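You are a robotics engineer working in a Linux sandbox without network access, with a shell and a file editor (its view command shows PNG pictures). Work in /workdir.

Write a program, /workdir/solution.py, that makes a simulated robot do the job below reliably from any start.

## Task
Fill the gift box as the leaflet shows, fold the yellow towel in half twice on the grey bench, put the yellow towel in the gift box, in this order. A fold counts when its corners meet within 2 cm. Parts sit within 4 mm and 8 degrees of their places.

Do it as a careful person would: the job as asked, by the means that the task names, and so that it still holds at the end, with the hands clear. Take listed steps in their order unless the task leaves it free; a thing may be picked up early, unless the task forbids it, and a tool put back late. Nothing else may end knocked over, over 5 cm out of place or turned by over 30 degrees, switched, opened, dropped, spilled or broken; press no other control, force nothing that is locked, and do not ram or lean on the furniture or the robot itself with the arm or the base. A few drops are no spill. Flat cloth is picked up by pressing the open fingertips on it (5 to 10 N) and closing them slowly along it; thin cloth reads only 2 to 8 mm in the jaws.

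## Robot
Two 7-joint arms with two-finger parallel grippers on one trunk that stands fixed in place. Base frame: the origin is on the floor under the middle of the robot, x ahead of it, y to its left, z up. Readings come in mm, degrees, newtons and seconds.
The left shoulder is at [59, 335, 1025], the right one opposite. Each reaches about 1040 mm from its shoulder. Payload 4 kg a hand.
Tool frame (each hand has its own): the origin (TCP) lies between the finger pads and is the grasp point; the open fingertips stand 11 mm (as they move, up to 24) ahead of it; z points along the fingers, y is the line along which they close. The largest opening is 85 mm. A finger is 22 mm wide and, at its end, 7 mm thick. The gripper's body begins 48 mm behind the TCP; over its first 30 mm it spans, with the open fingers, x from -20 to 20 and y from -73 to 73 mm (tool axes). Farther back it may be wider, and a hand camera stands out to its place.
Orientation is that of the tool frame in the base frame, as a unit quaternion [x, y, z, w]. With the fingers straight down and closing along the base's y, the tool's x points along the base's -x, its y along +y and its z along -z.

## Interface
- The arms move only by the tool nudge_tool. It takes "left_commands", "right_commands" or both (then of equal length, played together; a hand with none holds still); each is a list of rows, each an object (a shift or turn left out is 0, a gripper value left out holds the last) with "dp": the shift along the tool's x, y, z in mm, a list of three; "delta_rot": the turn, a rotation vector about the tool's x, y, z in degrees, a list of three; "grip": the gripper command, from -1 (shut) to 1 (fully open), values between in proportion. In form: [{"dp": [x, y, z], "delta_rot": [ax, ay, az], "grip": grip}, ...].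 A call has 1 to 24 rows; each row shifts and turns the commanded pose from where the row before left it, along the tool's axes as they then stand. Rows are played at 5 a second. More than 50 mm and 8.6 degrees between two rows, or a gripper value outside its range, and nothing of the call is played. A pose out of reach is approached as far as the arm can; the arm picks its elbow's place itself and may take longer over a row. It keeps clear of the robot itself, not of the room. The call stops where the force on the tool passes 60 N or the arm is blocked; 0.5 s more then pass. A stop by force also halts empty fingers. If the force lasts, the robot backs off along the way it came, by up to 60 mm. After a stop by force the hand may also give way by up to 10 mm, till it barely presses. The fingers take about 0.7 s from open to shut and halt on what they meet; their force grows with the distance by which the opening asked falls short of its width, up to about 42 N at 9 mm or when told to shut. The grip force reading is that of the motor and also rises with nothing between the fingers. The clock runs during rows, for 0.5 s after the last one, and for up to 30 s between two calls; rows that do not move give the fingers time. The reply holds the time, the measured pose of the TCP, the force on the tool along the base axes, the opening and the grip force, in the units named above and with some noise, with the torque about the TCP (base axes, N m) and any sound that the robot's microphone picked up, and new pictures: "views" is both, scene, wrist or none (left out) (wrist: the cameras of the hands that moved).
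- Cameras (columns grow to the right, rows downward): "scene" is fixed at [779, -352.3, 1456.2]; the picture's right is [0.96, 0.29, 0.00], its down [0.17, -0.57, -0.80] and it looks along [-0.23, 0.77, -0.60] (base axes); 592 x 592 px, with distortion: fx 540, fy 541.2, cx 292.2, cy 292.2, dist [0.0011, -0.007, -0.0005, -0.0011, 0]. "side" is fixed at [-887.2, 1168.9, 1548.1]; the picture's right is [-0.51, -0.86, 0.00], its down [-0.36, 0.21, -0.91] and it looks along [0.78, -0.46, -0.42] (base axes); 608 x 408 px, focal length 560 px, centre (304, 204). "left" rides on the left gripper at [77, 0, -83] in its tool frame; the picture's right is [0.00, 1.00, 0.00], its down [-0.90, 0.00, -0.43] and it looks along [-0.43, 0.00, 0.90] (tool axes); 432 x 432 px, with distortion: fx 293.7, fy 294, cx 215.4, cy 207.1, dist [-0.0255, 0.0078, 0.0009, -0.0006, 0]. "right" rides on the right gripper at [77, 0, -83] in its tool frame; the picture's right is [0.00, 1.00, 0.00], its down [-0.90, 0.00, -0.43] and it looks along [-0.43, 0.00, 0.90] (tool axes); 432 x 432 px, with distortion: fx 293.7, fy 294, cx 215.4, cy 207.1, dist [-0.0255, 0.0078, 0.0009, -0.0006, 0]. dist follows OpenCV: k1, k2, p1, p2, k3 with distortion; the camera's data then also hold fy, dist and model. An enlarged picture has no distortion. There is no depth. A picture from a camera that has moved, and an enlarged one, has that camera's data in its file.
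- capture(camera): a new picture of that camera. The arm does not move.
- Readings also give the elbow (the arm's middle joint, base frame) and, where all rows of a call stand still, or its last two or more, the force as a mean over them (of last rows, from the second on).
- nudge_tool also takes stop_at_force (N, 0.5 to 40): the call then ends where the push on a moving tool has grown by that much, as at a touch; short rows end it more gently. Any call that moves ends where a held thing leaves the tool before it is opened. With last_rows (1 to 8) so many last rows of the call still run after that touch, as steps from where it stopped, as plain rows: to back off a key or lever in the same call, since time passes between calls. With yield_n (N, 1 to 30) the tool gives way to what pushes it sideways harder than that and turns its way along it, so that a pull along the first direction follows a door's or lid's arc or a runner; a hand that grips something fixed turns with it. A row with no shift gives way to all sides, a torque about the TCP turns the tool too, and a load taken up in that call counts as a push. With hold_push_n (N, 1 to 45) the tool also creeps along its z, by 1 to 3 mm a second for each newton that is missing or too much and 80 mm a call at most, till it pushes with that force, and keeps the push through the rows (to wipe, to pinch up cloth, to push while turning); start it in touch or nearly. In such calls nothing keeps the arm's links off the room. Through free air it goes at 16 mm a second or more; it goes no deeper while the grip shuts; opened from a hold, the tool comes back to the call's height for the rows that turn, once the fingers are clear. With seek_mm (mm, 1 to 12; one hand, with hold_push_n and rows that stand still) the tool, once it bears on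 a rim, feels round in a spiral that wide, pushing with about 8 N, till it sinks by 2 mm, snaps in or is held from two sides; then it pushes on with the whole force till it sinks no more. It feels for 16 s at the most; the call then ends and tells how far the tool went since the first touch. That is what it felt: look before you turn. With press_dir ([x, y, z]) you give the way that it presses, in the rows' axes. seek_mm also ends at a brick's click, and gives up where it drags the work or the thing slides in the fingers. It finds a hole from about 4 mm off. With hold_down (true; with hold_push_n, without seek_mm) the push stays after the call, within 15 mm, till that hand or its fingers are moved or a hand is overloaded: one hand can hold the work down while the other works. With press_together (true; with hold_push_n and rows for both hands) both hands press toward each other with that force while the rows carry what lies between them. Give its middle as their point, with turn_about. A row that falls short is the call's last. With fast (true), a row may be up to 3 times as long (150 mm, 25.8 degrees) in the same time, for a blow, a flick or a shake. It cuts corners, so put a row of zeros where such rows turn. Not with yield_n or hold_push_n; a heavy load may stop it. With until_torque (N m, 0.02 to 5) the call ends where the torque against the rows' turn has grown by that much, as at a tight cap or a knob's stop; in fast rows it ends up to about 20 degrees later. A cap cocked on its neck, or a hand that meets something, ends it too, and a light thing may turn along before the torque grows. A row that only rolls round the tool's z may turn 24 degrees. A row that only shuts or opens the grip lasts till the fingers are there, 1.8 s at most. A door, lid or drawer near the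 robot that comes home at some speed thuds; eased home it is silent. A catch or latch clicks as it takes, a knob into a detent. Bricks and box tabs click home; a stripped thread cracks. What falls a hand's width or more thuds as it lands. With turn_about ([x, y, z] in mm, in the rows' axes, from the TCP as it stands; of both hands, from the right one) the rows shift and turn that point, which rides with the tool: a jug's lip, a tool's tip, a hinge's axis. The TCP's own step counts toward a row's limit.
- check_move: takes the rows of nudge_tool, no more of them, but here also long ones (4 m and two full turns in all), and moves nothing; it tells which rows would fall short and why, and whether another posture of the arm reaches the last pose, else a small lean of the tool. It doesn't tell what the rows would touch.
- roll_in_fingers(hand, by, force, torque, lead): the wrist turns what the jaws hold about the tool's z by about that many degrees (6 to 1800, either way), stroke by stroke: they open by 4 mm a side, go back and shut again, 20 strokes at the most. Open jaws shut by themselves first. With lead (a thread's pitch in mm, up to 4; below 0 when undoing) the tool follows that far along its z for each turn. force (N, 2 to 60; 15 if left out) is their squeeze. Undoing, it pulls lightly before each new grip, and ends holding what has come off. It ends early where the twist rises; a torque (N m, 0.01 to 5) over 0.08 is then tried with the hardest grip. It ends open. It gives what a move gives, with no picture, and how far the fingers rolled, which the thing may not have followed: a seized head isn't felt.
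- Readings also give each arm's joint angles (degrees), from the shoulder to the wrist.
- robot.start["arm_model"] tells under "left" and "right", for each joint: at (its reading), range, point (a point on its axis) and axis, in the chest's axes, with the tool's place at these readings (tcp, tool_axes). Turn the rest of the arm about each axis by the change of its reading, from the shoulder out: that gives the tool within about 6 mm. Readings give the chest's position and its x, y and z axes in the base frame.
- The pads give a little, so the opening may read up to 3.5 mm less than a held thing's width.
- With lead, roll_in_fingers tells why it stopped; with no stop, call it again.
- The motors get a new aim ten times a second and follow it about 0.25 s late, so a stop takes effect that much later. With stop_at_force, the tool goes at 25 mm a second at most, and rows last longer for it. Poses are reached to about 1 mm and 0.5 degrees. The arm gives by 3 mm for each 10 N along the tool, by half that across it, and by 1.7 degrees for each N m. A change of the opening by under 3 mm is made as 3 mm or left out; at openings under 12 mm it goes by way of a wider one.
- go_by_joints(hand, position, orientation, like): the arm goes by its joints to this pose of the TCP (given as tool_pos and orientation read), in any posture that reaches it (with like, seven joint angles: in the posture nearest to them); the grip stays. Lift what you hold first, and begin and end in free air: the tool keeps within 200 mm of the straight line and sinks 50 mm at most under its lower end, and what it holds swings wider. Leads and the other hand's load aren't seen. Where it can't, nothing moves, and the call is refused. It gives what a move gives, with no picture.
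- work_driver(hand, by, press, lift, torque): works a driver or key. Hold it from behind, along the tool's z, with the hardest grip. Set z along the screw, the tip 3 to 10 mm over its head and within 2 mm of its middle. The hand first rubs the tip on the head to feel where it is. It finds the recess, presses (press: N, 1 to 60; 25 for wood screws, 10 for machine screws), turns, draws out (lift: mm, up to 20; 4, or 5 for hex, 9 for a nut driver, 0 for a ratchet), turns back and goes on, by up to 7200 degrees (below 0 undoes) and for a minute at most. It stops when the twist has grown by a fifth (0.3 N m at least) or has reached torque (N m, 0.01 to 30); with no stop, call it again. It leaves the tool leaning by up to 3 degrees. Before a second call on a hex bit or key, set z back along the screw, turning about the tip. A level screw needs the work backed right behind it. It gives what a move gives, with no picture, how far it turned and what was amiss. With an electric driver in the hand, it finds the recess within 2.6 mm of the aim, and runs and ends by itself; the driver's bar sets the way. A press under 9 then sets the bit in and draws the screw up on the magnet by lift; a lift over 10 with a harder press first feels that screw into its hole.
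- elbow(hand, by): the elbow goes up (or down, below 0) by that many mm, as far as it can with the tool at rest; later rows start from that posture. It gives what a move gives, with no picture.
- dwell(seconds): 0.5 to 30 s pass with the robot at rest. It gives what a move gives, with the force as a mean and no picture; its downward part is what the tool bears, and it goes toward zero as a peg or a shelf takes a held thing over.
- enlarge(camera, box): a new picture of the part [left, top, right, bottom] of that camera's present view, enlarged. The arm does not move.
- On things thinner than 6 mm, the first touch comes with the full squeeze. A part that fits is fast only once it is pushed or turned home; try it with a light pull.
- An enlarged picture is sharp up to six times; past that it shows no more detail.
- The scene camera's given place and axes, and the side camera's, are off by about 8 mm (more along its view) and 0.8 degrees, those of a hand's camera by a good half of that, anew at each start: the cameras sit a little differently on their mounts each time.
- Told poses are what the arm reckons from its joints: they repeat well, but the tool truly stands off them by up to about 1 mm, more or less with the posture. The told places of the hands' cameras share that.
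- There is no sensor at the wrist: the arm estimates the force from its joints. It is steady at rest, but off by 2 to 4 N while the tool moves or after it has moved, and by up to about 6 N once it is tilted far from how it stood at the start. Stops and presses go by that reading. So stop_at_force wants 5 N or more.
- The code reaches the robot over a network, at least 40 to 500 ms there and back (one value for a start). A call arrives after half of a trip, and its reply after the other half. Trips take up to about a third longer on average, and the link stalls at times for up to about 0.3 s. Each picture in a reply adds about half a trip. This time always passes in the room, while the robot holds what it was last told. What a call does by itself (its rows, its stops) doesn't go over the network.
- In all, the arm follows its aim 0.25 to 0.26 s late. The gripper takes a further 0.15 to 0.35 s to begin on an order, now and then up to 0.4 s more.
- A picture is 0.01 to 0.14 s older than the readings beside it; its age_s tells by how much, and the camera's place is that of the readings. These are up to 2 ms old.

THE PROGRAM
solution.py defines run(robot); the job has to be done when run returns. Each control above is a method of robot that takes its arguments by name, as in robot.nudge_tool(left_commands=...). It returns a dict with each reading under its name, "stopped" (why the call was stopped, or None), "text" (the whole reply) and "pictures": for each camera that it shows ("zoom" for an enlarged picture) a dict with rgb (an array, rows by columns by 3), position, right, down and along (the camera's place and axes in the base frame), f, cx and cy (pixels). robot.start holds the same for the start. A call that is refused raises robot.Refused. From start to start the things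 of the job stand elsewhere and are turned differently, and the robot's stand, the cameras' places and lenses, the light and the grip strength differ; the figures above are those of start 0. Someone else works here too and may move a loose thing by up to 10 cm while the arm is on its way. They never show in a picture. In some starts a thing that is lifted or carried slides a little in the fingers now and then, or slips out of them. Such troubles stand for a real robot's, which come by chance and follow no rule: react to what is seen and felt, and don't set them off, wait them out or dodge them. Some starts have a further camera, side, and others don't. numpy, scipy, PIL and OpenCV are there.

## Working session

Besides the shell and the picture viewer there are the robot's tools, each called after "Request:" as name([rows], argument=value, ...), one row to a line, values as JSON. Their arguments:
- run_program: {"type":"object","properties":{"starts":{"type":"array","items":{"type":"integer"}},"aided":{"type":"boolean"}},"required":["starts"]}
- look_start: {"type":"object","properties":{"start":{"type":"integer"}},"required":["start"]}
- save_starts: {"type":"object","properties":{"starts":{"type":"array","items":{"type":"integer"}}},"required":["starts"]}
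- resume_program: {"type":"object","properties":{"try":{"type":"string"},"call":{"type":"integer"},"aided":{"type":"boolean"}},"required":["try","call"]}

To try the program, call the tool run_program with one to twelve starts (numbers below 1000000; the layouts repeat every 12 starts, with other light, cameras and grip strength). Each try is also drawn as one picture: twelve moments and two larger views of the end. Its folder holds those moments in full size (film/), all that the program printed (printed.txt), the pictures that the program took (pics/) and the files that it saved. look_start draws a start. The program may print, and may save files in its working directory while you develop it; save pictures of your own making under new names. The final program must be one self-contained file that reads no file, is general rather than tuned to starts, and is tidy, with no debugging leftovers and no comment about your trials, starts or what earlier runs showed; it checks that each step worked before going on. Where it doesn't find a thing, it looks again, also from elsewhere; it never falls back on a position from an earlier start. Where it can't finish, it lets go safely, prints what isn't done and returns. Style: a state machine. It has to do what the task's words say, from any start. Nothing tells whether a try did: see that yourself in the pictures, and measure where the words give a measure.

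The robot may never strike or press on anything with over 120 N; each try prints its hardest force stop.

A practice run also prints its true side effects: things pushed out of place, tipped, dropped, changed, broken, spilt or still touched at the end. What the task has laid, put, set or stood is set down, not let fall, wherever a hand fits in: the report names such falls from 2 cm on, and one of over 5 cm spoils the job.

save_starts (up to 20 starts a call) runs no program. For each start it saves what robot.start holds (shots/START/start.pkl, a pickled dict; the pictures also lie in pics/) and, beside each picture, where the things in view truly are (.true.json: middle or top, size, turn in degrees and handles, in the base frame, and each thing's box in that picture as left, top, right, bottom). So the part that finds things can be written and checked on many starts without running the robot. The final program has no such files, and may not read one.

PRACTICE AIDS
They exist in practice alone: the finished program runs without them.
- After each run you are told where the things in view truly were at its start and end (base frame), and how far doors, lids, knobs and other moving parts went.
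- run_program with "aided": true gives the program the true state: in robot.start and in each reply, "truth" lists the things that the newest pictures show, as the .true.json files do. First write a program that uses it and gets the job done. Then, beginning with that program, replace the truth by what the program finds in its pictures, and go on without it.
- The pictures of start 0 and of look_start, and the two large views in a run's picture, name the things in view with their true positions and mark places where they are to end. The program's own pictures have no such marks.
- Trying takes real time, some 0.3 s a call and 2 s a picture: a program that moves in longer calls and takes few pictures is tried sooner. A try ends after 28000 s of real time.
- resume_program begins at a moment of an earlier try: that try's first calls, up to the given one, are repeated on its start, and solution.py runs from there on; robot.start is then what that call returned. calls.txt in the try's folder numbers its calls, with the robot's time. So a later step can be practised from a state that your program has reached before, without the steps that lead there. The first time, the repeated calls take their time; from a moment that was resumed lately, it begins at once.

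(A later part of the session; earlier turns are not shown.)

```bash
cd /workdir/dev; ls; grep -n "def \|^class " m_pack.py m_part.py m_plan.py m_hand.py | cut -c1-150; cat m_head.py | head -70; tail -12 /workdir/runs/053_start204/log.txt | cut -c1-160;  tail -5 /workdir/runs/053_start206/log.txt | cut -c1-160
```

```text
cc
cl
d_exp.py
d_lim.py
d_rec.py
d_towel.py
e20.py
e21.py
e22.py
e23.py
e30.py
e31.py
e32.py
e40.py
ed.py
fake.py
final.py
fits030.pkl
fits030b.pkl
fits030c.pkl
k.py
lg
lib.py
lo
m_box.py
m_cloth.py
m_col.py
m_geo.py
m_hand.py
m_head.py
m_job.py
m_job1.py
m_kin.py
m_out.py
m_pack.py
m_part.py
m_plan.py
m_rig.py
mj
mk
mont.py
mounts029.pkl
mounts030.pkl
mx
pk
rounds
states
t_49.py
t_A.py
t_L.py
t_W.py
t_b.py
t_b2.py
t_bite.py
t_bite2.py
t_bite3.py
t_bk.py
t_blk.py
t_blk2.py
t_blk3.py
t_c.py
t_c2.py
t_c3.py
t_cal9.py
t_carry.py
t_chk.py
t_cup.py
t_cup2.py
t_cv.py
t_d.py
t_d2.py
t_drift.py
t_edge.py
t_edge2.py
t_edge3.py
t_edge4.py
t_f.py
t_f2.py
t_f3.py
t_fb.py
t_feas.py
t_feas2.py
t_fl.py
t_flip.py
t_fold.py
t_fold2.py
t_fold3.py
t_fold4.py
t_fold5.py
t_fold6.py
t_g.py
t_g2.py
t_gj.py
t_h.py
t_h2.py
t_h3.py
t_hem.py
t_hh.py
t_hh2.py
t_hh3.py
t_hh4.py
t_j.py
t_l.py
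t_last.py
t_lat.py
t_lat2.py
t_lay.py
t_lay2.py
t_m.py
t_m2.py
t_mc.py
t_nc.py
t_nc2.py
t_nc3.py
t_ne.py
t_once.py
t_out.py
t_p.py
t_pp.py
t_q.py
t_q2.py
t_rc.py
t_s.py
t_s2.py
t_st.py
t_st2.py
t_sw.py
t_tab.py
t_tm.py
t_tm2.py
t_top.py
t_v.py
t_ways.py
t_wb.py
t_z.py
x1.py
x2.py
x3.py
x4.py
x60.py
x_base.py
m_pack.py:12:class Packing:
m_pack.py:15:    def __init__(self, rig):
m_pack.py:23:    def poses(self):
m_pack.py:26:    def obstacles(self, but=None):
m_pack.py:32:    def next_part(self):
m_pack.py:37:    def look_from(self, target, side, tilt, distance, arm=None):
m_pack.py:42:    def overview(self, x, y):
m_pack.py:45:    def see_board(self):
m_pack.py:48:    def in_view(self, view, box):
m_pack.py:58:    def find_box(self):
m_pack.py:68:    def see_box(self, reaches, least):
m_pack.py:79:    def calibrate(self, arm):
m_pack.py:92:    def survey(self, parts, x, sides, overview=None, least=1.25):
m_pack.py:115:    def note_part(self, part, pose, views):
m_pack.py:123:    def take_stock(self):
m_pack.py:125:        def missing():
m_pack.py:145:    def check_box(self):
m_pack.py:155:    def sits(self, view, part):
m_pack.py:163:    def plan(self, part):
m_pack.py:183:    def shun(self, part, failed):
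m_pack.py:188:    def has_moved(self, view, part, pose):
m_pack.py:192:    def check_loose(self):
m_pack.py:198:    def take(self, part, move):
m_pack.py:224:    def holds(self):
m_pack.py:230:    def check_hold(self):
m_pack.py:234:    def carry(self, poses, **options):
m_pack.py:242:    def centre_camera(self, view, pose):
m_pack.py:250:    def see_hold(self, way, doubt):
m_pack.py:259:    def way_to(self, goals):
m_pack.py:264:    def insert(self, reach, least):
m_pack.py:271:        def over(height, probe=(0, 0)):
m_pack.py:275:        def lower(probe):
m_pack.py:305:    def release(self, opening):
m_pack.py:311:    def set_aside(self, reach):
m_pack.py:325:    def put_down(self):
m_pack.py:335:    def lower_here(self):
m_pack.py:342:    def back_off(self):
m_part.py:5:class Solid:
m_part.py:8:    def __init__(self, size, foot=None, bore=None, bevel=0.0):
m_part.py:11:    def radius(self, z):
m_part.py:14:    def distance(self, q):
m_part.py:22:    def skin(self, step, open_below=False):
m_part.py:24:        def spread(low, high, shift=0.5):
m_part.py:49:    def edges(self, eye, open_below=False):
m_part.py:73:    def corners(self):
m_part.py:79:class Part:
m_part.py:82:    def __init__(self, colour, title, solid, paint=None, lift=0.0):
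m_part.py:89:    def edges(self, eye):
m_part.py:98:def face_paint_stick(colour):
m_part.py:110:def painted(view, corner_sets, margin):
m_part.py:121:def behind_fingers(view):
m_part.py:128:def off_bench(view):
m_part.py:140:def evidence(view, part):
m_part.py:153:def coverage(view, image, skin, p, R):
m_part.py:165:def scores(views, part, p, R, fine=True):
m_part.py:170:def agreement(view, part, pose):
m_part.py:180:def settle(score, pose, shift, spin, rounds=9, count=54):
m_part.py:193:def resting_turns(part):
m_part.py:201:def blobs(views, part, low, high, count=2):
m_part.py:216:def first_fits(views, part, middle):
m_part.py:233:def log_colour(view):
m_part.py:237:def edge_offsets(view, part, pose, reach):
m_part.py:253:def refine(views, part, pose, freedom, slack=1.0, reaches=(4.0, 3.0, 2.0, 1.5, 1.0, 0.7), start=()):
m_part.py:281:def lowest(part, pose):
m_part.py:285:def merit(views, part, pose):
m_part.py:294:def best_fit(views, closeups, part, middle):
m_part.py:306:def in_fingers(view, part, pose, way, doubt):
m_part.py:321:def off_centre(view, part, pose):
m_part.py:330:def is_gone(view, part, pose):
m_part.py:335:def lettering(views, part, pose):
m_part.py:349:def at_rest(views, part, pose):
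m_part.py:369:class Board:
m_part.py:375:    def edges(self, eye):
m_part.py:379:    def find(self, views):
m_part.py:380:        def pattern(x, y):
m_part.py:389:def leaflet_obstacle(view):
m_part.py:404:def heap_obstacle(view):
m_part.py:414:def box_obstacles(box):
m_plan.py:8:def spun(deg):
m_plan.py:12:class Grasp:
m_plan.py:15:    def __init__(self, part, across, tilt, down, past):
m_plan.py:27:def grasps(part):
m_plan.py:33:class Reach:
m_plan.py:36:    def __init__(self, pose, opening, rise):
m_plan.py:41:    def raised(self, mm):
m_plan.py:44:    def clearance(self, obstacles, gap):
m_plan.py:51:def best_reach(arm, part, tool, width, places, obstacles, margins, near=None):
m_plan.py:79:def tightness(gap):
m_plan.py:83:def alike(part, pose):
m_plan.py:88:class Move:
m_plan.py:91:    def __init__(self, cost, grasp, take, put):
m_plan.py:95:def plan_put(arm, part, tool, width, goals, obstacles, near):
m_plan.py:99:def plan_move(arm, part, choices, start, goals, obstacles):
m_plan.py:112:def free_spots(near, obstacles, count=3):
m_plan.py:122:def resting_places(part, start, spot, lying):
m_plan.py:130:def plan_aside(arm, part, choices, start, obstacles):
m_hand.py:5:def finger_reach(opening):
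m_hand.py:10:def finger_pieces(opening):
m_hand.py:20:def hand_points(opening):
m_hand.py:22:    def block(low, high, step):
m_hand.py:37:def hands_gap(a, b):
m_hand.py:43:def clearance(points, obstacles, enough=12.0):
"""Fills the gift box as its leaflet shows, folds the yellow towel twice on the bench, and lays it in the box.

The left hand's camera finds the box and the parts, and that hand sets them into their pockets. Both hands
open the towel out and fold it; the left one carries it in. `Job`, at the end, is the state machine.
Lengths are in mm, angles in degrees, forces in newtons.
"""

[75 93.6]   . enlar {'camera': 'left', 'box': [101, 21, 229, 150]}    (2s)
[76 93.6]   . enlar {'camera': 'left', 'box': [142, 198, 214, 270]}    (1s)
[77 93.6]   . enlar {'camera': 'left', 'box': [221, 137, 318, 234]}    (2s)
[78 93.6]   . enlar {'camera': 'left', 'box': [61, 80, 167, 186]}    (1s)
[79 93.6]   . enlar {'camera': 'left', 'box': [154, 0, 279, 124]}    (1s)
[80 93.6]   . enlar {'camera': 'left', 'box': [50, 185, 122, 257]}    (1s)
[80 93.6] green [1.58, 0.73, 0.67, 0.84, 1.42, 1.57]
[80 93.6] PART green 157.6 [-276.1, 150.3, 32.0] [0.0, 0.0, 100.0] None
[80 93.6] orange [1.53, 0.97, 1.52]
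[80 93.6] PART orange 153.3 [-267.5, 252.1, 40.0] [0.0, -0.0, 100.0] None
[80 93.6] pink [1.61, 1.6, 1.62, 1.6]
[80 93.6] PART pink 161.6 [-176.1, 249.0, 30.0] [0.0, 0.0, 100.0] None
[80 93.9]   . enlar {'camera': 'left', 'box': [96, 33, 200, 137]}    (1s)
[80 93.9] green [1.63, 0.79, 0.72, 1.43, 1.61]
[80 93.9] PART green 162.6 [-360.8, 111.5, 32.0] [0.0, 0.0, 100.0] None
[80 93.9] orange [1.46, 1.07, 1.49]
[80 93.9] PART orange 149.2 [-333.4, 304.3, 40.0] [0.0, -0.0, 100.0] None
```

```bash
cd /workdir/dev; cat m_part.py
```

```text
# ---------------------------------------------------------------- solids

class Solid:
    """A block about its middle or, with `foot` (its lower diameter), a round body that may have a `bore` in its top."""

    def __init__(self, size, foot=None, bore=None, bevel=0.0):
        self.half, self.foot, self.bore, self.bevel = np.array(size, float) / 2, foot, bore, bevel

    def radius(self, z):
        return self.half[0] + (self.foot / 2 - self.half[0]) * np.clip(0.5 - z / (2 * self.half[2]), 0, 1)

    def distance(self, q):
        """How far these points, in the solid's own frame, are outside it."""
        if self.foot:
            d = np.stack([np.hypot(q[..., 0], q[..., 1]) - self.radius(q[..., 2]), np.abs(q[..., 2]) - self.half[2]], axis=-1)
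        else:
            d = np.abs(q) - self.half
        return np.linalg.norm(np.maximum(d, 0), axis=-1) + np.minimum(d.max(axis=-1), 0)

    def skin(self, step, open_below=False):
        """Points spread evenly over the surface, and at each the outward normal times the area it stands for."""
        def spread(low, high, shift=0.5):
            count = max(1, round((high - low) / step))
            return low + (np.arange(count) + shift) * (high - low) / count, (high - low) / count

        points, areas, h = [], [], self.half
        if self.foot:
            heights, dz = spread(-h[2], h[2])
            rings = [(self.radius(z), z, dz, 0.0) for z in heights]
            for end in (-1, 1)[open_below:]:
                radii, dr = spread(0, self.radius(end * h[2]))
                rings += [(r, end * h[2], 0.0, end * dr) for r in radii]
            for i, (r, z, side, face) in enumerate(rings):
                arcs, ds = spread(0, 2 * math.pi * r, 0.618 * i % 1)
                out = np.column_stack([np.cos(arcs / r), np.sin(arcs / r), 0 * arcs])
                points.append(r * out + z * UP)
                areas.append(ds * (side * (out - UP * (h[0] - self.foot / 2) / (2 * h[2])) + face * UP))
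        else:
            for i, j, k in ((0, 1, 2), (1, 2, 0), (2, 0, 1)):
                (u, du), (v, dv) = spread(-h[j], h[j]), spread(-h[k], h[k])
                for end in (-1, 1):
                    face = np.full((len(u) * len(v), 3), end * h[i])
                    face[:, j], face[:, k] = np.repeat(u, len(v)), np.tile(v, len(u))
                    points.append(face), areas.append(np.tile(np.eye(3)[i] * end * du * dv, (len(face), 1)))
        return np.vstack(points).astype(np.float32), np.vstack(areas).astype(np.float32)

    def edges(self, eye, open_below=False):
        """Points on the edges and outlines that show from the eye, and the way these run there."""
        h, t, lines = self.half, np.linspace(-0.85, 0.85, 14), []
        if self.foot:
            out = np.array([heading(a) for a in range(0, 360, 10)])
            for end in (-1, 1):
                rim = (self.radius(end * h[2]) - self.bevel) * out + end * (h[2] - self.bevel) * UP
                shows = (((eye - rim) * out).sum(axis=1) > 0) | (end * eye[2] > h[2] and not (open_below and end < 0))
                lines.append((rim[shows], np.cross(UP, out[shows])))
            if self.bore and eye[2] > h[2]:
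                lines.append((self.bore / 2 * out + h[2] * UP, np.cross(UP, out)))
            ratio = (h[0] + (h[0] - self.foot / 2) * (eye[2] - h[2]) / (2 * h[2])) / max(math.hypot(*eye[:2]), 1e-6)
            for side in (-1, 1) if abs(ratio) < 0.9 else ():
                way = heading(azimuth(eye) + side * math.degrees(math.acos(ratio)))
                lines.append((np.outer(self.radius(t * h[2]), way) + np.outer(t * h[2], UP), np.tile(UP, (len(t), 1))))
        else:
            for i, j, k in ((0, 1, 2), (1, 2, 0), (2, 0, 1)):
                for a, b in ((-1, -1), (1, -1), (1, 1), (-1, 1)):
                    if a * eye[j] > h[j] or b * eye[k] > h[k]:
                        points = np.zeros((len(t), 3))
                        points[:, i], points[:, j], points[:, k] = t * h[i], a * (h[j] - self.bevel), b * (h[k] - self.bevel)
                        lines.append((points, np.tile(np.eye(3)[i], (len(t), 1))))
        return [np.vstack(column) for column in zip(*lines)]

    def corners(self):
        if self.foot:
            return np.array([heading(a) * self.radius(z) + z * UP for z in (-self.half[2], self.half[2]) for a in range(0, 360, 10)])
        return np.array([[a, b, c] for c in (-1, 1) for a, b in ((-1, -1), (1, -1), (1, 1), (-1, 1))]) * self.half


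class Part:
    """One of the things for the box; `paint` is the piece of it that has its colour, with its middle `lift` mm up."""

    def __init__(self, colour, title, solid, paint=None, lift=0.0):
        self.colour, self.title, self.solid, self.paint, self.lift = colour, title, solid, paint or solid, lift
        self.reversible = paint is None and solid.foot in (None, 2 * solid.half[0])
        step = math.sqrt(np.abs(self.paint.skin(3.0)[1]).sum()) / 30
        self.skins = [self.paint.skin(s, open_below=bool(paint)) for s in (2.0 * step, step)]
        self.sides = [column[np.abs(unit(self.skins[1][1])[:, 2]) < 0.5] for column in self.skins[1]]

    def edges(self, eye):
        points, ways = self.solid.edges(eye)
        if self.paint is self.solid:
            return points, ways
        cap, cap_ways = self.paint.edges(eye - self.lift * UP, open_below=True)
        body = points[:, 2] < self.lift - self.paint.half[2]
        return np.vstack([points[body], cap + self.lift * UP]), np.vstack([ways[body], cap_ways])


def face_paint_stick(colour):
    return Part(colour, f"{colour} face paint stick", Solid((19, 19, 70), 19, bevel=0.5), Solid((19, 19, 29), 19, bevel=0.5), 20.5)


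# In the order in which the leaflet has them go in.
PARTS = [Part("green", "sticker roll", Solid((43, 43, 46), 43, 18)), Part("orange", "souvenir cup", Solid((42, 42, 62), 37.4, 36, 0.3)),
         Part("pink", "bead box", Solid((44, 20, 60), bevel=0.35)), Part("purple", "pin box", Solid((40, 30, 50), bevel=0.35)),
         *map(face_paint_stick, ("blue", "red", "teal", "black"))]


# ---------------------------------------------------------------- seeing the parts

def painted(view, corner_sets, margin):
    """The pixels that these convex bodies cover, widened by `margin` pixels."""
    mask = np.zeros(view.rgb.shape[:2], np.uint8)
    for corners in corner_sets:
        hull = cv2.convexHull(np.clip(view.project(corners), -4000, 4000).round().astype(np.int32))
        cv2.fillConvexPoly(mask, hull, 1)
        cv2.polylines(mask, [hull], True, 1, 1 + 2 * round(margin))
    return mask > 0


@cached
def behind_fingers(view):
    if view.tool is None:
        return np.zeros(view.rgb.shape[:2], bool)
    return painted(view, [view.tool.apply(piece) for piece in finger_pieces(view.opening)], view.f[0] / 130)


@cached
def off_bench(view):
    """The pixels outside the bench's top, which is the largest patch of plain grey."""
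    if view.whole:
        pixels = np.stack(np.meshgrid(*map(np.arange, view.size)), axis=-1)
        return sample(off_bench(view.whole).astype(np.float32), view.whole.project(view.pose.p + 1e4 * view.rays(pixels))) > 0.5
    _, saturation, value = shades(view)
    labels, _ = ndimage.label(ndimage.binary_opening((saturation < 0.2) & (value > 0.68), iterations=3))
    patch = np.argwhere(labels == np.bincount(labels[labels > 0], minlength=1).argmax())[:, ::-1].astype(np.int32)
    return cv2.fillConvexPoly(np.ones(labels.shape, np.uint8), cv2.convexHull(patch), 0) > 0


@cached
def evidence(view, part):
    """1 where a pixel has the part's colour, -1 where it shows something behind it, near 0 where it cannot tell."""
    colour, gap = part.colour, 1 + 2 * round(part.paint.half.min() * view.f[0] / 1000)
    own = cv2.morphologyEx(tint(view, colour), cv2.MORPH_CLOSE, np.ones((gap, gap), np.uint8))
    others = [tint(view, other.colour) for other in PARTS if other.colour not in (colour, "black")]
    unsure = np.maximum.reduce([*others, ramp(0.33 - shades(view)[2], 0.1) * (colour != "black")])
    told = own - (1 - own) * (1 - 0.85 * unsure)
    if colour in ("black", "green"):
        told[off_bench(view)] = np.minimum(told[off_bench(view)], -0.05)
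    told[behind_fingers(view)] = 0
    return told


def coverage(view, image, skin, p, R):
    """The image summed over the picture of this skin (in mm2) at each of these places; also the picture's whole area."""
    (points, areas), camera = skin, view.pose
    turned, middle = (camera.R.T @ R).astype(np.float32), camera.local(p).astype(np.float32)
    q = points @ turned.transpose(0, 2, 1) + middle[:, None]
    depth = np.maximum(q[..., 2], 20)
    facing = -(np.einsum("mi,mij->mj", middle, turned) @ areas.T + (areas * points).sum(axis=1))
    pixels = q[..., :2] / depth[..., None] * view.f.astype(np.float32) + view.c.astype(np.float32)
    weight = np.maximum(facing, 0) * (np.median(depth[:, 0]) ** 2 / depth ** 3)
    return (weight * sample(image, pixels)).sum(axis=1), weight.sum(axis=1)


def scores(views, part, p, R, fine=True):
    """How much of the part's colour its painted piece covers at each of these places, less what else it covers."""
    return sum(coverage(view, evidence(view, part), part.skins[fine], p, R)[0] for view in views)


def agreement(view, part, pose):
    """The share of the part's painted piece that the view can tell about, and the share that shows its colour.

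    The flat end of a black cap may mirror the light, so it never counts against the part."""
    told, place = evidence(view, part), (pose.apply(part.lift * UP)[None], pose.R[None])
    right, area = coverage(view, np.maximum(told, 0), part.skins[1], *place)
    wrong, _ = coverage(view, np.maximum(-told, 0), part.sides if part.colour == "black" else part.skins[1], *place)
    return float((right + wrong)[0] / (area[0] + 1e-6)), float(right[0] / (area[0] + 1e-6))


def settle(score, pose, shift, spin, rounds=9, count=54):
    """The best pose near this one by score(p, R, fine), with that score; `shift` (mm) and `spin` (deg) are the spreads by axis."""
    random, spread = np.random.default_rng(0), np.r_[np.broadcast_to(shift, 3), np.radians(np.broadcast_to(spin, 3))]
    mean, root = np.zeros(6), np.diag(spread)
    for i in range(rounds):
        x = mean + random.standard_normal((count, 6)) @ root.T
        best = x[np.argsort(-score(pose.p + x[:, :3], Rotation.from_rotvec(x[:, 3:]).as_matrix() @ pose.R, i > rounds / 2))[:count // 6]]
        scatter = 0.7 * (best - mean).T @ (best - mean) / len(best) + 0.3 * root @ root.T
        mean, root = best.mean(axis=0), np.linalg.cholesky(scatter + 1e-12 * np.eye(6))
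    pose = pose.nudged(mean)
    return float(score(pose.p[None], pose.R[None], True)[0]), pose


def resting_turns(part):
    """The ways in which the part may stand or lie."""
    faces = [np.eye(3), turn([0, 1, 0], 90), turn([1, 0, 0], 90)]
    if part.solid.foot:
        return np.array([faces[0], *(turn(UP, a) @ turn([0, 1, 0], tilt) for tilt, step in ((20, 60), (90, 15)) for a in range(0, 360, step))])
    return np.array([turn(UP, a) @ face for face in faces for a in range(0, 180, 15)])


def blobs(views, part, low, high, count=2):
    """The middles of the places within this region that have the part's colour in all views.

    The first view is from above, where the end of a black cap may mirror the light."""
    grid = np.stack(np.meshgrid(*(np.arange(a, b, 6.0) for a, b in zip(low, high)), indexing="ij"), axis=-1)
    votes = np.array([sample(evidence(view, part), view.project(grid)) for view in views])
    if part.colour == "black" and len(views) > 2:
        votes[0] = np.maximum(votes[0], -0.3)
    solid = ((np.maximum(votes, 0).sum(axis=0) > 1.3) & (votes.min(axis=0) > -0.5)) * votes.sum(axis=0)
    size = part.paint.half.mean() / 10
    score = ndimage.gaussian_filter(solid, size, mode="constant") - ndimage.gaussian_filter(solid, 2 * size, mode="constant")
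    peaks = (score == ndimage.maximum_filter(score, 9)) & (score > 0.1)
    return grid[peaks][np.argsort(-score[peaks])[:count]]


def first_fits(views, part, middle):
    """Scores and poses of the painted piece near this point, with no guess at how it is turned."""
    turns = resting_turns(part)
    shifts = np.array([[x, y, z] for x in (-5, 0, 5) for y in (-5, 0, 5) for z in (-7, 0, 7)], float)
    rough = scores(views, part, np.tile(middle + shifts, (len(turns), 1)), np.repeat(turns, len(shifts), axis=0), False).reshape(len(turns), -1)
    starts = []
    for i in np.argsort(-rough.max(axis=1)):
        if part.solid.foot:
            new = all(turns[i][:, 2] @ start.R[:, 2] < 0.8 for start in starts)
        else:
            new = all(np.abs(np.diag(turns[i].T @ start.R)).min() < 0.8 for start in starts)
        if new and len(starts) < 5:
            starts.append(Pose(middle + shifts[rough[i].argmax()], turns[i]))
    return [settle(functools.partial(scores, views, part), start, 3.5, 8.0) for start in starts]


@cached
def log_colour(view):
    return np.log(balanced(view) + 25).astype(np.float32)


def edge_offsets(view, part, pose, reach):
    """The part's edge points in the view, the way across each edge, how far along that way it is seen, and how clearly."""
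    points, ways = part.edges(pose.local(view.pose.p))
    points = pose.apply(points)
    across = unit(np.cross(points - view.pose.p, ways @ pose.R.T))
    t, step = np.linspace(-reach - 1, reach + 1, 41, retstep=True)
    pixels = view.project(points[:, None] + t[:, None] * across[:, None])
    change = np.linalg.norm(ndimage.gaussian_filter1d(sample(log_colour(view), pixels), 0.3 / step, axis=1, order=1), axis=2) / step
    rows, i = np.arange(len(points)), (change * np.exp(-0.5 * (t / reach) ** 2))[:, 3:-3].argmax(axis=1) + 3
    a, b, c = change[rows, i - 1], change[rows, i], change[rows, i + 1]
    offsets = t[i] + step * np.clip((a - c) / np.minimum(2 * (a - 2 * b + c), -1e-6), -2, 2)
    shown = view.inside(pixels, 1).all(axis=1) & (sample(behind_fingers(view).astype(np.float32), pixels[:, 20:21])[:, 0] < 0.5)
    clarity = np.clip((b - 0.05) / 0.2, 0, 1) * np.where((b >= a) & (b >= c), 1.0, 0.3)
    return points[shown], across[shown], offsets[shown], clarity[shown]


def refine(views, part, pose, freedom, slack=1.0, reaches=(4.0, 3.0, 2.0, 1.5, 1.0, 0.7), start=()):
    """Fits the part's edges to the pictures; returns its pose and the share of its edge points that agree.

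    The rows of `freedom` are the shifts (mm) and turns (rad) that are to be expected; each view may be off by `slack` mm."""
    count, x = len(freedom), np.zeros(len(freedom) + 3 * len(views))
    x[:len(start)] = start
    for reach in reaches:
        rows, offsets, weights, fitted = [], [], [], pose.nudged(x[:count] @ freedom)
        for i, view in enumerate(views):
            own = slice(count + 3 * i, count + 3 * i + 3)
            placed = fitted.shifted(slack * x[own])
            points, across, offset, weight = edge_offsets(view, part, placed, reach)
            row = np.zeros((len(points), len(x)))
            row[:, :count], row[:, own] = np.hstack([across, np.cross(points - placed.p, across)]) @ freedom.T, slack * across
            rows.append(row), offsets.append(offset), weights.append(weight)
        J, offsets, weights, step = np.vstack(rows), np.concatenate(offsets), np.concatenate(weights), np.zeros(len(x))
        for softness in (0.8, 0.5, 0.3, 0.3):
            w = 2.0 * weights / (1 + ((offsets - J @ step) / (softness * reach)) ** 2)
            step = np.linalg.solve(J.T * w @ J + np.eye(len(x)), J.T * w @ offsets - x)
        x += step
    return pose.nudged(x[:count] @ freedom), float(weights[np.abs(offsets - J @ step) < 0.35].sum() / max(len(offsets), 30))


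FREE = np.diag([5.0, 5.0, 5.0, 0.2, 0.2, 0.2])
SLIDING = FREE[[0, 1, 5]]
OVER = Pose([0, 0, 0], turn([1, 0, 0], 180))


def lowest(part, pose):
    return pose.apply(part.solid.corners())[:, 2].min()


def merit(views, part, pose):
    """From 0 to 2, how well the edges and the colour of a part at rest agree with the views; also the refined pose."""
    pose, edges = refine(views, part, pose, FREE)
    seen, right = np.sum([agreement(view, part, pose) for view in views], axis=0)
    low, tilt = lowest(part, pose), angle_between(pose.R[:, 2], UP)
    unlikely = 0.05 * max(0.0, -4 - low) + np.clip(0.02 * (low - 13), 0, 0.2) + 0.15 * (30 < tilt < 70 or tilt > 110)
    return min(edges, 3 * edges - 0.55) + right / max(seen, 1.6) - unlikely, pose


def best_fit(views, closeups, part, middle):
    """The merit and the pose of the part whose colour shows at this point."""
    fits = sorted(first_fits(views[1:] if part.colour == "black" else views, part, middle), key=lambda fit: -fit[0])
    poses = [pose * Pose(-part.lift * UP) for score, pose in fits[:4] if score >= min(0.7 * fits[0][0], fits[0][0]) or pose.R[2, 2] > 0.97]
    poses += [poses[0] * Pose(2 * part.lift * UP) * OVER] if part.solid.foot else []
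    poses += [Pose(poses[0].p, frame(UP, np.cross(poses[0].R[:, 1], UP)))] if abs(poses[0].R[2, 2]) > 0.9 else []
    fits = [merit(closeups, part, pose) for pose in poses]
    note(part.colour, [round(float(f[0]), 2) for f in fits])  #D
    best, pose = max(fits, key=lambda fit: fit[0])
    return best, pose * OVER if part.reversible and pose.R[2, 2] < 0 else pose


def in_fingers(view, part, pose, way, doubt):
    """The pose of the held part, which may have slid this way and turned between the pads; `doubt` weighs against either."""
    closing, still = view.tool.R[:, 1], np.zeros(3)
    freedom = np.array([[*5.0 * way, *still], [*0.04 * np.cross(closing, pose.p - view.tool.p), *0.04 * closing],
                        [*0.3 * np.cross(closing, way), *still], [*0.4 * closing, *still]])
    best, bar = pose, 0.35
    for loose, slides, swings in (((0.1, 0.05), [0], [0]), ((1, 0.1), range(-3, 4), [0]), ((1, 1), range(-3, 4), range(-6, 7, 2))):
        fits = [refine([view], part, pose, freedom * np.c_[[*loose, 1, 1]], 0.0, (3.0, 2.0, 1.2, 0.7), start)
                for start in itertools.product(slides, swings)]
        fit, edges = max(fits, key=lambda fit: fit[1] - 0.01 * norm(fit[0].p - pose.p) - 0.01 * turn_between(fit[0].R, pose.R))
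        note('HOLD', f'{edges:.2f}', view.tool.R.T @ (fit.p - pose.p), turn_between(fit.R, pose.R), edges > bar)  #D
        best, bar = fit if edges > bar else best, max(bar, edges + doubt)
    return best


def off_centre(view, part, pose):
    """How far from midway between the pads the held part seems to be; None if its edges are not clear."""
    closing, still = view.tool.R[:, 1], np.zeros(3)
    freedom = np.array([[*1.5 * closing, *still], [*2.0 * UP, *still], [*np.cross(closing, UP), *still], [*still, *0.03 * closing]])
    seen, edges = max((refine([view], part, pose, freedom, 0.0, (3.0, 2.0, 1.2, 0.7), [start]) for start in (-1, 0, 1)), key=lambda fit: fit[1])
    note('CENTRE', closing @ (seen.p - view.tool.p), edges * 100)  #D
    return closing @ (seen.p - view.tool.p) if edges > 0.42 else None


def is_gone(view, part, pose):
    seen, right = agreement(view, part, pose)
    return seen > 0.4 and right < 0.38 * seen


def lettering(views, part, pose):
    """How much more it looks as if a box's lettered end were its top than its bottom (mm2 of face in view)."""
    points, areas = part.skins[1]
    inner = (np.abs(points[:, :2]) < 0.75 * part.solid.half[:2]).all(axis=1)
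    total = 0.0
    for view in views:
        pale = ramp(0.3 - shades(view)[1], 0.1) * ~behind_fingers(view) - 0.1 * tint(view, part.colour)
        for end in (-1, 1):
            face = inner & (end * areas[:, 2] > 0)
            if end * unit(pose.local(view.pose.p))[2] > 0.25:
                total += 10 * end * coverage(view, pale.astype(np.float32), (points[face], areas[face]), pose.p[None], pose.R[None])[0][0]
    return total


def at_rest(views, part, pose):
    """The pose set exactly upright or flat, on the bench or the board, where it is nearly so."""
    if part.solid.foot and abs(pose.R[2, 2]) < 0.999:
        pose = Pose(pose.p, frame(pose.R[:, 2], -UP))
    axis = np.abs(pose.R[2]).argmax()
    up = pose.R[:, axis] * np.sign(pose.R[2, axis])
    tilt = angle_between(up, UP)
    if tilt < 3.0 and (axis == 2 or part.colour != "orange"):
        pose = Pose(pose.p, turn(np.cross(up, UP), tilt) @ pose.R)
    for floor in (0.0, BOARD_TOP):
        if abs(lowest(part, pose) - floor) < 3.5:
            return refine(views, part, pose.shifted((floor - lowest(part, pose)) * UP), SLIDING, reaches=(2.0, 1.0, 0.7))[0]
    return pose


# ---------------------------------------------------------------- seeing what else is in the way

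BOARD_TOP = 9.0


class Board:
    """The wooden board that the parts came on: a slab with four blocks."""

    pieces = [(Solid((130, 270, BOARD_TOP)), np.array([0, 0, BOARD_TOP / 2]))]
    pieces += [(Solid((32, 32, 14)), np.array([42.0, y, BOARD_TOP + 7])) for y in (-101.3, -33.8, 33.8, 101.3)]

    def edges(self, eye):
        found = [(solid.edges(eye - middle), middle) for solid, middle in self.pieces]
        return np.vstack([points + middle for (points, _), middle in found]), np.vstack([ways for (_, ways), _ in found])

    def find(self, views):
        def pattern(x, y):
            return 2.0 * ((np.abs(x) < 65) & (np.abs(y) < 135)) - ((np.abs(x) < 85) & (np.abs(y) < 155))

        score, pose = flat_matches(views[0], 2 * tint(views[0], "wood") - 1, BOARD_TOP, pattern)[0]
        fits = [refine(views, self, pose * Pose([0, 0, 0], turn(UP, a)), SLIDING, reaches=(7.0, 5.0, 3.0, 2.0)) for a in (0, 180)]
        note('BOARD', score, [round(f[1], 2) for f in fits])  #D
        return max(fits, key=lambda fit: fit[1])[0] if score > 22000 else None


def leaflet_obstacle(view):
    """A slab for the leaflet, which leans back from its lower edge at the back of the bench."""
    _, saturation, value = shades(view)
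    white = ndimage.binary_opening((value > 1.22) & (saturation < 0.15), iterations=2)
    labels, _ = ndimage.label(ndimage.binary_dilation(white, iterations=5))
    points, patches = view.on_level(np.argwhere(white)[:, ::-1], 0.0), labels[white]
    behind = (points[:, 1] > 330) & (points[:, 0] > -300)
    points = points[behind & (patches == np.bincount(patches[behind], minlength=1).argmax())]
    if len(points) < 300:
        return []
    front = np.percentile(points[:, 1], 0.5)
    left = points[points[:, 1] < front + 60, 0].min()
    return [(Solid((450, 100, 330)), Pose([left + 215, front - 5, 0], turn([1, 0, 0], -30)) * Pose([0, 50, 150]))]


def heap_obstacle(view):
    """A block for the towel's heap."""
    try:
        ring = outline(view, 20.0)
    except Trouble:
        return []
    (x, y), size, yaw = cv2.minAreaRect(ring[:, :2].astype(np.float32))
    return [(Solid((size[0] - 15, size[1] - 15, 60)), Pose([x, y, 30], turn(UP, yaw)))]


def box_obstacles(box):
    pieces = [((101.2, 270, INSERT_TOP), -94.4, 0), ((290, 270, 4), 0, 0)]
    pieces += [wall for side in (-1, 1) for wall in (((3, 270, 36), side * 143.5, 0), ((290, 3, 36), 0, side * 133.5))]
    return [(Solid(size), box * Pose([x, y, size[2] / 2])) for size, x, y in pieces]
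```

```bash
cd /workdir/dev; cat m_col.py; sed -n 1,162p m_pack.py; grep -n "def cached" -A14 m_*.py; grep -n "class View" -A50 m_*.py | cut -d- -f3- | cut -c1-170
```

```text
# ---------------------------------------------------------------- colours

GREY = 150.0
# Hue, its leeway, and the least chroma (as a share of the bench's brightness) and saturation of each colour.
COLOURS = {"green": (126, 30, 0.15, 0.2), "orange": (21, 9.5, 0.2, 0.58), "pink": (334, 17, 0.2, 0.17), "purple": (268, 22, 0.1, 0.15),
           "blue": (224, 14, 0.14, 0.25), "red": (2, 12, 0.22, 0.33), "teal": (174, 26, 0.15, 0.25),
           "wood": (36, 6.5, 0.15, 0.24), "navy": (224, 16, 0.07, 0.3)}


def cached(function):
    def lookup(view, *key):
        if (function, *key) not in view.cache:
            view.cache[(function, *key)] = function(view, *key)
        return view.cache[(function, *key)]
    return lookup


def ramp(excess, width):
    return np.clip(0.5 + excess / width, 0, 1).astype(np.float32)


def sample(image, pixels):
    """The image's values at these places; zero outside it."""
    pixels = np.asarray(pixels, np.float32)
    flat = pixels.reshape(-1, pixels.shape[-2], 2)
    return cv2.remap(image, flat, None, cv2.INTER_LINEAR).reshape(pixels.shape[:-1] + image.shape[2:])


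def greys(colours):
    """Those of these colours that are plain grey but for a cast that they have in common."""
    colours = colours[(colours.sum(axis=1) > 180) & (colours.max(axis=1) < 250)]
    grey = colours[np.ptp(colours, axis=1) < 0.36 * colours.mean(axis=1)]
    return colours[np.ptp(colours / cast_of(grey), axis=1) < 0.18 * colours.mean(axis=1)] if len(grey) else grey


def cast_of(grey):
    return np.median(grey / grey.mean(axis=1, keepdims=True), axis=0)


@cached
def balanced(view):
    """The picture as floats, with the colour cast taken out and the bench's grey at a fixed brightness."""
    rgb = cv2.GaussianBlur(view.rgb, (0, 0), 0.7).astype(np.float32)
    grid = np.stack(np.meshgrid(*(np.arange(8, n - 8, 4) for n in view.size)), axis=-1)
    colours = sample(rgb, grid)
    if view.whole:
        there = sample(balanced(view.whole), view.whole.project(view.pose.p + 1e4 * view.rays(grid)))
        return rgb * (there.mean(axis=(0, 1)) / colours.mean(axis=(0, 1))).astype(np.float32)
    x, y, _ = np.moveaxis(view.on_level(grid, 0.0), 2, 0)
    for grey in (greys(colours[(x > -450) & (x < 650) & (y > 0) & (y < 500)]), greys(colours.reshape(-1, 3))):
        if len(grey) > 100:
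            return rgb / cast_of(grey) * np.float32(GREY / np.percentile(grey.mean(axis=1), 58))
    return rgb


@cached
def shades(view):
    """Hue, saturation and brightness."""
    return cv2.split(cv2.cvtColor(balanced(view).astype(np.float32) / GREY, cv2.COLOR_RGB2HSV))


@cached
def tint(view, name):
    """From 0 to 1: how surely each pixel has the named colour."""
    hue, saturation, value = shades(view)
    if name == "black":
        r, g, b = cv2.split(balanced(view) / GREY)
        return np.minimum.reduce([ramp(0.44 - value, 0.12), ramp(0.12 - saturation * value, 0.05), ramp(0.03 - g + (r + b) / 2, 0.02)])
    if name == "white":
        return np.minimum(ramp(value - 1.12, 0.15), ramp(0.16 - saturation, 0.08))
    middle, leeway, chroma, least = COLOURS[name]
    return np.minimum.reduce([ramp(leeway - np.abs(wrap(hue - middle)), 4), ramp(saturation * value - chroma, 0.05), ramp(saturation - least, 0.08)])


def flat_matches(view, image, z, template, count=1, step=4.0):
    """The poses at which a flat pattern, template(x, y), best matches the image laid on the level z; best first."""
    reach = view.on_level(view.c, z)[:2] + np.array([[-560.0], [560.0]])
    x, y = np.meshgrid(*(np.arange(low, high, step) for low, high in reach.T))
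    plan = sample(image, view.project(np.stack([x, y, np.full_like(x, z)], axis=-1)))
    u, v = np.meshgrid(*[np.arange(-220.0, 221.0, step)] * 2)
    found = []
    for yaw in range(0, 360, 4):
        c, s, _ = heading(yaw)
        score = cv2.matchTemplate(plan, template(c * u + s * v, c * v - s * u).astype(np.float32), cv2.TM_CCORR)
        _, best, _, corner = cv2.minMaxLoc(score)
        found.append((best * step ** 2, Pose([*(reach[0] + 220 + step * np.array(corner)), 0.0], turn(UP, yaw))))
    scores = np.array([score for score, _ in found])
    peaks = [match for match, top in zip(found, ndimage.maximum_filter1d(scores, 9, mode="wrap")) if match[0] == top]
    return sorted(peaks, key=lambda match: -match[0])[:count]


# ---------------------------------------------------------------- filling the box

RIGHT_PARKED = Pose([400.0, -350.0, 260.0], tool_down(75))
SIGHT = 380.0
SURVEY_SIDES = (((-15, 18), (195, 18), (250, 20)), ((30, 22), (150, 22), (90, -15)))
# Where to try in turn, across and along the fingers' closing line, while a part comes down on its pocket's rim.
PROBES = [(0, 0), (0, 0), (1.5, 0), (-1.5, 0), (0, 1.4), (0, -1.4), (3, 0), (-3, 0), (1.8, 1.5), (-1.8, -1.5), (1.8, -1.5), (-1.8, 1.5), (4.5, 0), (-4.5, 0)]


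class Packing:
    """The left hand's work on the parts, and what is known about the things on the bench."""

    def __init__(self, rig):
        self.rig, self.arm = rig, rig.left
        self.box = self.board = None
        self.leaflet, self.heap, self.loose, self.seated, self.cleared = [], [], {}, [], []
        self.part = self.held = self.width = None
        self.vain_searches, self.offsets = 0, []
        self.grasps = {part: grasps(part) for part in PARTS}

    def poses(self):
        return {**self.loose, **{part: self.box * seat(part) for part in self.seated}}

    def obstacles(self, but=None):
        board = [(solid, self.board * Pose(middle)) for solid, middle in Board.pieces]
        heap = [(solid, pose) for solid, pose in self.heap if but not in self.loose or solid.distance(pose.local(self.loose[but].p)) > 15]
        others = [(part.solid, pose) for part, pose in self.poses().items() if part is not but]
        return self.leaflet + heap + board + box_obstacles(self.box) + others

    def next_part(self):
        return next((part for part in PARTS if part not in self.seated), None)

    # Looking

    def look_from(self, target, side, tilt, distance, arm=None):
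        arm = arm or self.arm
        self.rig.travel(arm, viewpoint(arm, np.array(target, float), side, tilt, distance), opening=None if self.held else 85.0)
        return self.rig.look(arm.name, steady=True)

    def overview(self, x, y):
        return self.look_from([x, y, 0], 90, -17, 520)

    def see_board(self):
        return self.overview(self.board.p[0] if self.board else self.arm.kin.shoulder[0] - 75, 220)

    def in_view(self, view, box):
        """Which of the insert's edge points show, with neither the fingers nor a part before them."""
        bodies = [(box * seat(part)).apply(np.maximum(part.solid.corners(), [-99, -99, POCKET_DEPTH - part.solid.half[2]]) * [1.04, 1.04, 1])
                  for part in self.seated]
        mask = behind_fingers(view) | painted(view, bodies, 1)
        if self.held:
            mask |= painted(view, [(view.tool * self.held).apply(self.part.solid.corners())], 5)
        pixels = view.project(box.apply(EDGE_POINTS))
        return view.inside(pixels, 6) & (sample(mask.astype(np.float32), pixels[None])[0] < 0.1)

    def find_box(self):
        for x, y in ([self.box.p[:2]] if self.box else []) + [(300, 230), (420, 200), (150, 200), (350, 120)]:
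            view = self.overview(x, y)
            box = find_box(view, self.in_view, self.seated, self.box)
            if box:
                self.box = box
                note('BOX', box.p, azimuth(box.R[:, 0]))  #D
                return view
        raise Trouble("the gift box was not found")

    def see_box(self, reaches, least):
        """Corrects the box's pose from where the hand is; `least` is the share of its edges that has to agree."""
        view = self.rig.look("left", steady=True)
        box, share, count = fit_box([view], self.box, self.in_view, reaches=reaches)
        note('SEEBOX', f'{share:.2f} of {count}', (box.p - self.box.p), azimuth(self.box.R.T @ box.R[:, 0]) * 10)  #D
        if count > 50 and share < least:
            raise Trouble("the box is not where it was")
        if share * count > 30 and share > 0.5:
            self.box = box
        return view

    def calibrate(self, arm):
        """Learns from views all round the insert how this hand's camera sits on its mount; returns the box's pose."""
        insert = self.box.apply([-92, 0, INSERT_TOP])
        outward = azimuth(insert - arm.kin.shoulder)
        views = [self.look_from(insert, outward + side, tilt, SIGHT, arm) for side, tilt in ((90, -35), (90, 20), (0, -25), (-90, 20), (-90, -35))]
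        box = fit_box(views, self.box, self.in_view, calibrate=True, reaches=(10.0, 6.0, 3.0, 1.5, 1.2))[0]
        shares = [fit_box([view], box, self.in_view, reaches=(1.5,))[1] for view in views]
        note('CALIB' if arm is self.arm else 'RCAL', np.round(shares, 2).tolist(), box.p, azimuth(box.R[:, 0]), views[0].mount[:3], np.degrees(views[0].mount[3:]) * 10)  #D
        if min(shares) < 0.3:
            views[0].mount[:] = 0
            raise Trouble("the views of the box do not agree")
        return box

    def survey(self, parts, x, sides, overview=None, least=1.25):
        """Looks at the bench round x from three sides, and notes the poses of the parts that fit with at least this merit."""
        region = (x - 290, -50, 4), (x + 290, 440, 125)
        wholes, closeups = [overview or self.overview(x, 220)], {part: [] for part in parts}
        for side, tilt in sides:
            view = self.look_from([x, 190, 30], side, tilt, 400)
            wholes.append(view)
            for part in parts:
                for spot in blobs(wholes, part, *region, count=3 if part.colour == "black" else 1):
                    if view.inside(view.project(spot), 10):
                        closeups[part].append(self.rig.look_at("left", spot, 60))
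        for part in parts:
            best = least, None, None
            for spot in blobs(wholes, part, *region, count=3):
                near = [view for view in closeups[part] if view.inside(view.project(spot), 70)]
                if len(near) > 1 and best[0] < 1.3:
                    best = max(best, (*best_fit(wholes, near, part, spot), near), key=lambda fit: fit[0])
            _, pose, near = best
            if pose:
                self.note_part(part, at_rest(near, part, pose), near)
                note('PART', part.colour, best[0] * 100, self.poses()[part].p, self.poses()[part].R[:, 2] * 100, true_error(self.rig, part, self.poses()[part]))  #D
        return wholes

    def note_part(self, part, pose, views):
        """Notes a part as in its place or as loose. The top of a box is its lettered end."""
        there = (self.box * seat(part)).inverse() * pose
        if norm(there.p) < 9 and angle_between(there.R[:, 2], UP) < 12:
            self.seated.append(part)
        else:
            self.loose[part] = pose if part.solid.foot or lettering(views, part, pose) > 0 else pose * OVER

    def take_stock(self):
        """Finds the board, what else is in the way, and the parts whose places are not known."""
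        def missing():
            return [part for part in PARTS if part not in self.poses()]

        view = self.see_board()
        x = view.on_level(view.c, 0)[0]
        self.loose = {part: pose for part, pose in self.loose.items() if not is_gone(view, part, pose)}
        wholes = self.survey(missing(), x, SURVEY_SIDES[0], view, 1.15) if missing() else [view]
        self.board = Board().find(wholes) or self.board
        if self.board is None:
            raise Trouble("the board was not found")
        self.leaflet, self.heap = leaflet_obstacle(view) or self.leaflet, heap_obstacle(view) or self.heap
        elsewhere = (0, 1, -1)[self.vain_searches % 3]
        for x, sides, least in ((x, 1, 1.15), (x + 280, 0, 1.2), (self.box.p[0], 0, 1.25), (x - 120, 1, 1.15),
                                (x + 280, 1, 1.15), (self.box.p[0] + 100, 1, 1.2), (x, 0, 1.0)):
            if self.next_part() in missing():
                self.survey(missing(), x + 50 * elsewhere, np.add(SURVEY_SIDES[sides], [20 * elsewhere, 0]), least=least)
        if self.next_part() in missing():
            self.vain_searches += 1
            raise Trouble(f"the {self.next_part().title} was not found")

    def check_box(self):
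        """Looks again at the parts that were put in, closely at those that seem amiss."""
        view = self.find_box()
        doubtful = [part for part in self.seated if not self.sits(view, part)]
        self.seated = [part for part in self.seated if part not in doubtful]
        for sides in SURVEY_SIDES:
            doubtful = [part for part in doubtful if part not in self.poses()]
            if doubtful:
                self.survey(doubtful, self.box.apply([-92, 0, 0])[0], sides, view)

    def sits(self, view, part):
        pose = self.box * seat(part)
        seen, _ = refine([view], part, pose, np.diag([0.5, 0.5, 4.0, 0.05, 0.05, 0.01]), 0.3, (4.0, 3.0, 2.0, 1.2))
        note('SITS', part.colour, np.round(agreement(view, part, pose), 2).tolist(), seen.p - pose.p, turn_between(seen.R, pose.R))  #D
        return not is_gone(view, part, pose) and norm(seen.p - pose.p) < 11 and turn_between(seen.R, pose.R) < 12

    # Taking

m_col.py:12:def cached(function):
m_col.py-13-    def lookup(view, *key):
m_col.py-14-        if (function, *key) not in view.cache:
m_col.py-15-            view.cache[(function, *key)] = function(view, *key)
m_col.py-16-        return view.cache[(function, *key)]
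m_col.py-17-    return lookup
m_col.py-18-
m_col.py-19-
m_col.py-20-def ramp(excess, width):
m_col.py-21-    return np.clip(0.5 + excess / width, 0, 1).astype(np.float32)
m_col.py-22-
m_col.py-23-
m_col.py-24-def sample(image, pixels):
m_col.py-25-    """The image's values at these places; zero outside it."""
m_col.py-26-    pixels = np.asarray(pixels, np.float32)
m_rig.py:5:class View:
    """One picture, freed of its distortion, with its camera; an enlarged one knows the whole picture it is part of."""

    def __init__(self, picture, camera, base, mount, tool=None, whole=None, opening=85.0):
        self.camera, self.mount, self.whole, self.opening, self.cache = camera, mount, whole, opening, {}
        axes = np.column_stack([picture["right"], picture["down"], picture["along"]])
        self.told = base * Pose(picture["position"], Rotation.from_matrix(axes).as_matrix())
        self.tool = Pose(tool.p, self.told.R @ HAND_CAMERA.R.T) if tool else None
        if tool:
            self.told = self.tool * HAND_CAMERA
        self.f = np.array([picture["f"], picture.get("fy", picture["f"])], float)
        self.c = np.array([picture["cx"], picture["cy"]], float)
        self.rgb = np.ascontiguousarray(picture["rgb"])
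        self.size = np.array(self.rgb.shape[1::-1])
        if np.any(picture.get("dist", 0)):
            K = np.array([[self.f[0], 0, self.c[0]], [0, self.f[1], self.c[1]], [0, 0, 1]])
            maps = cv2.initUndistortRectifyMap(K, np.array(picture["dist"], float), None, K, self.rgb.shape[1::-1], cv2.CV_32FC1)
            self.rgb = cv2.remap(self.rgb, *maps, cv2.INTER_CUBIC, borderMode=cv2.BORDER_REPLICATE)

    @property
    def pose(self):
        return self.told * Pose(self.mount[:3], from_rotvec(self.mount[3:]))

    def project(self, points, pose=None):
        q = (pose or self.pose).local(points)
        return q[..., :2] / np.maximum(q[..., 2:], 1.0) * self.f + self.c

    def rays(self, pixels):
        n = (np.asarray(pixels, float) - self.c) / self.f
        return unit(np.concatenate([n, np.ones(n.shape[:-1] + (1,))], axis=-1) @ self.pose.R.T)

    def on_level(self, pixels, z):
        rays, eye = self.rays(pixels), self.pose.p
        return eye + rays * ((z - eye[2]) / np.minimum(rays[..., 2], -1e-3))[..., None]

    def inside(self, pixels, margin=0.0):
        return ((pixels >= margin) & (pixels <= self.size - 1 - margin)).all(axis=-1)

    def pixels_per_mm(self, point):
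        return self.f[0] / max(self.pose.local(point)[2], 1.0)


# ---------------------------------------------------------------- the robot

class Trouble(Exception):
    """A step did not work; the message says what was seen or felt."""


class Blocked(Trouble):
    """An arm did not get where it was to go."""
```

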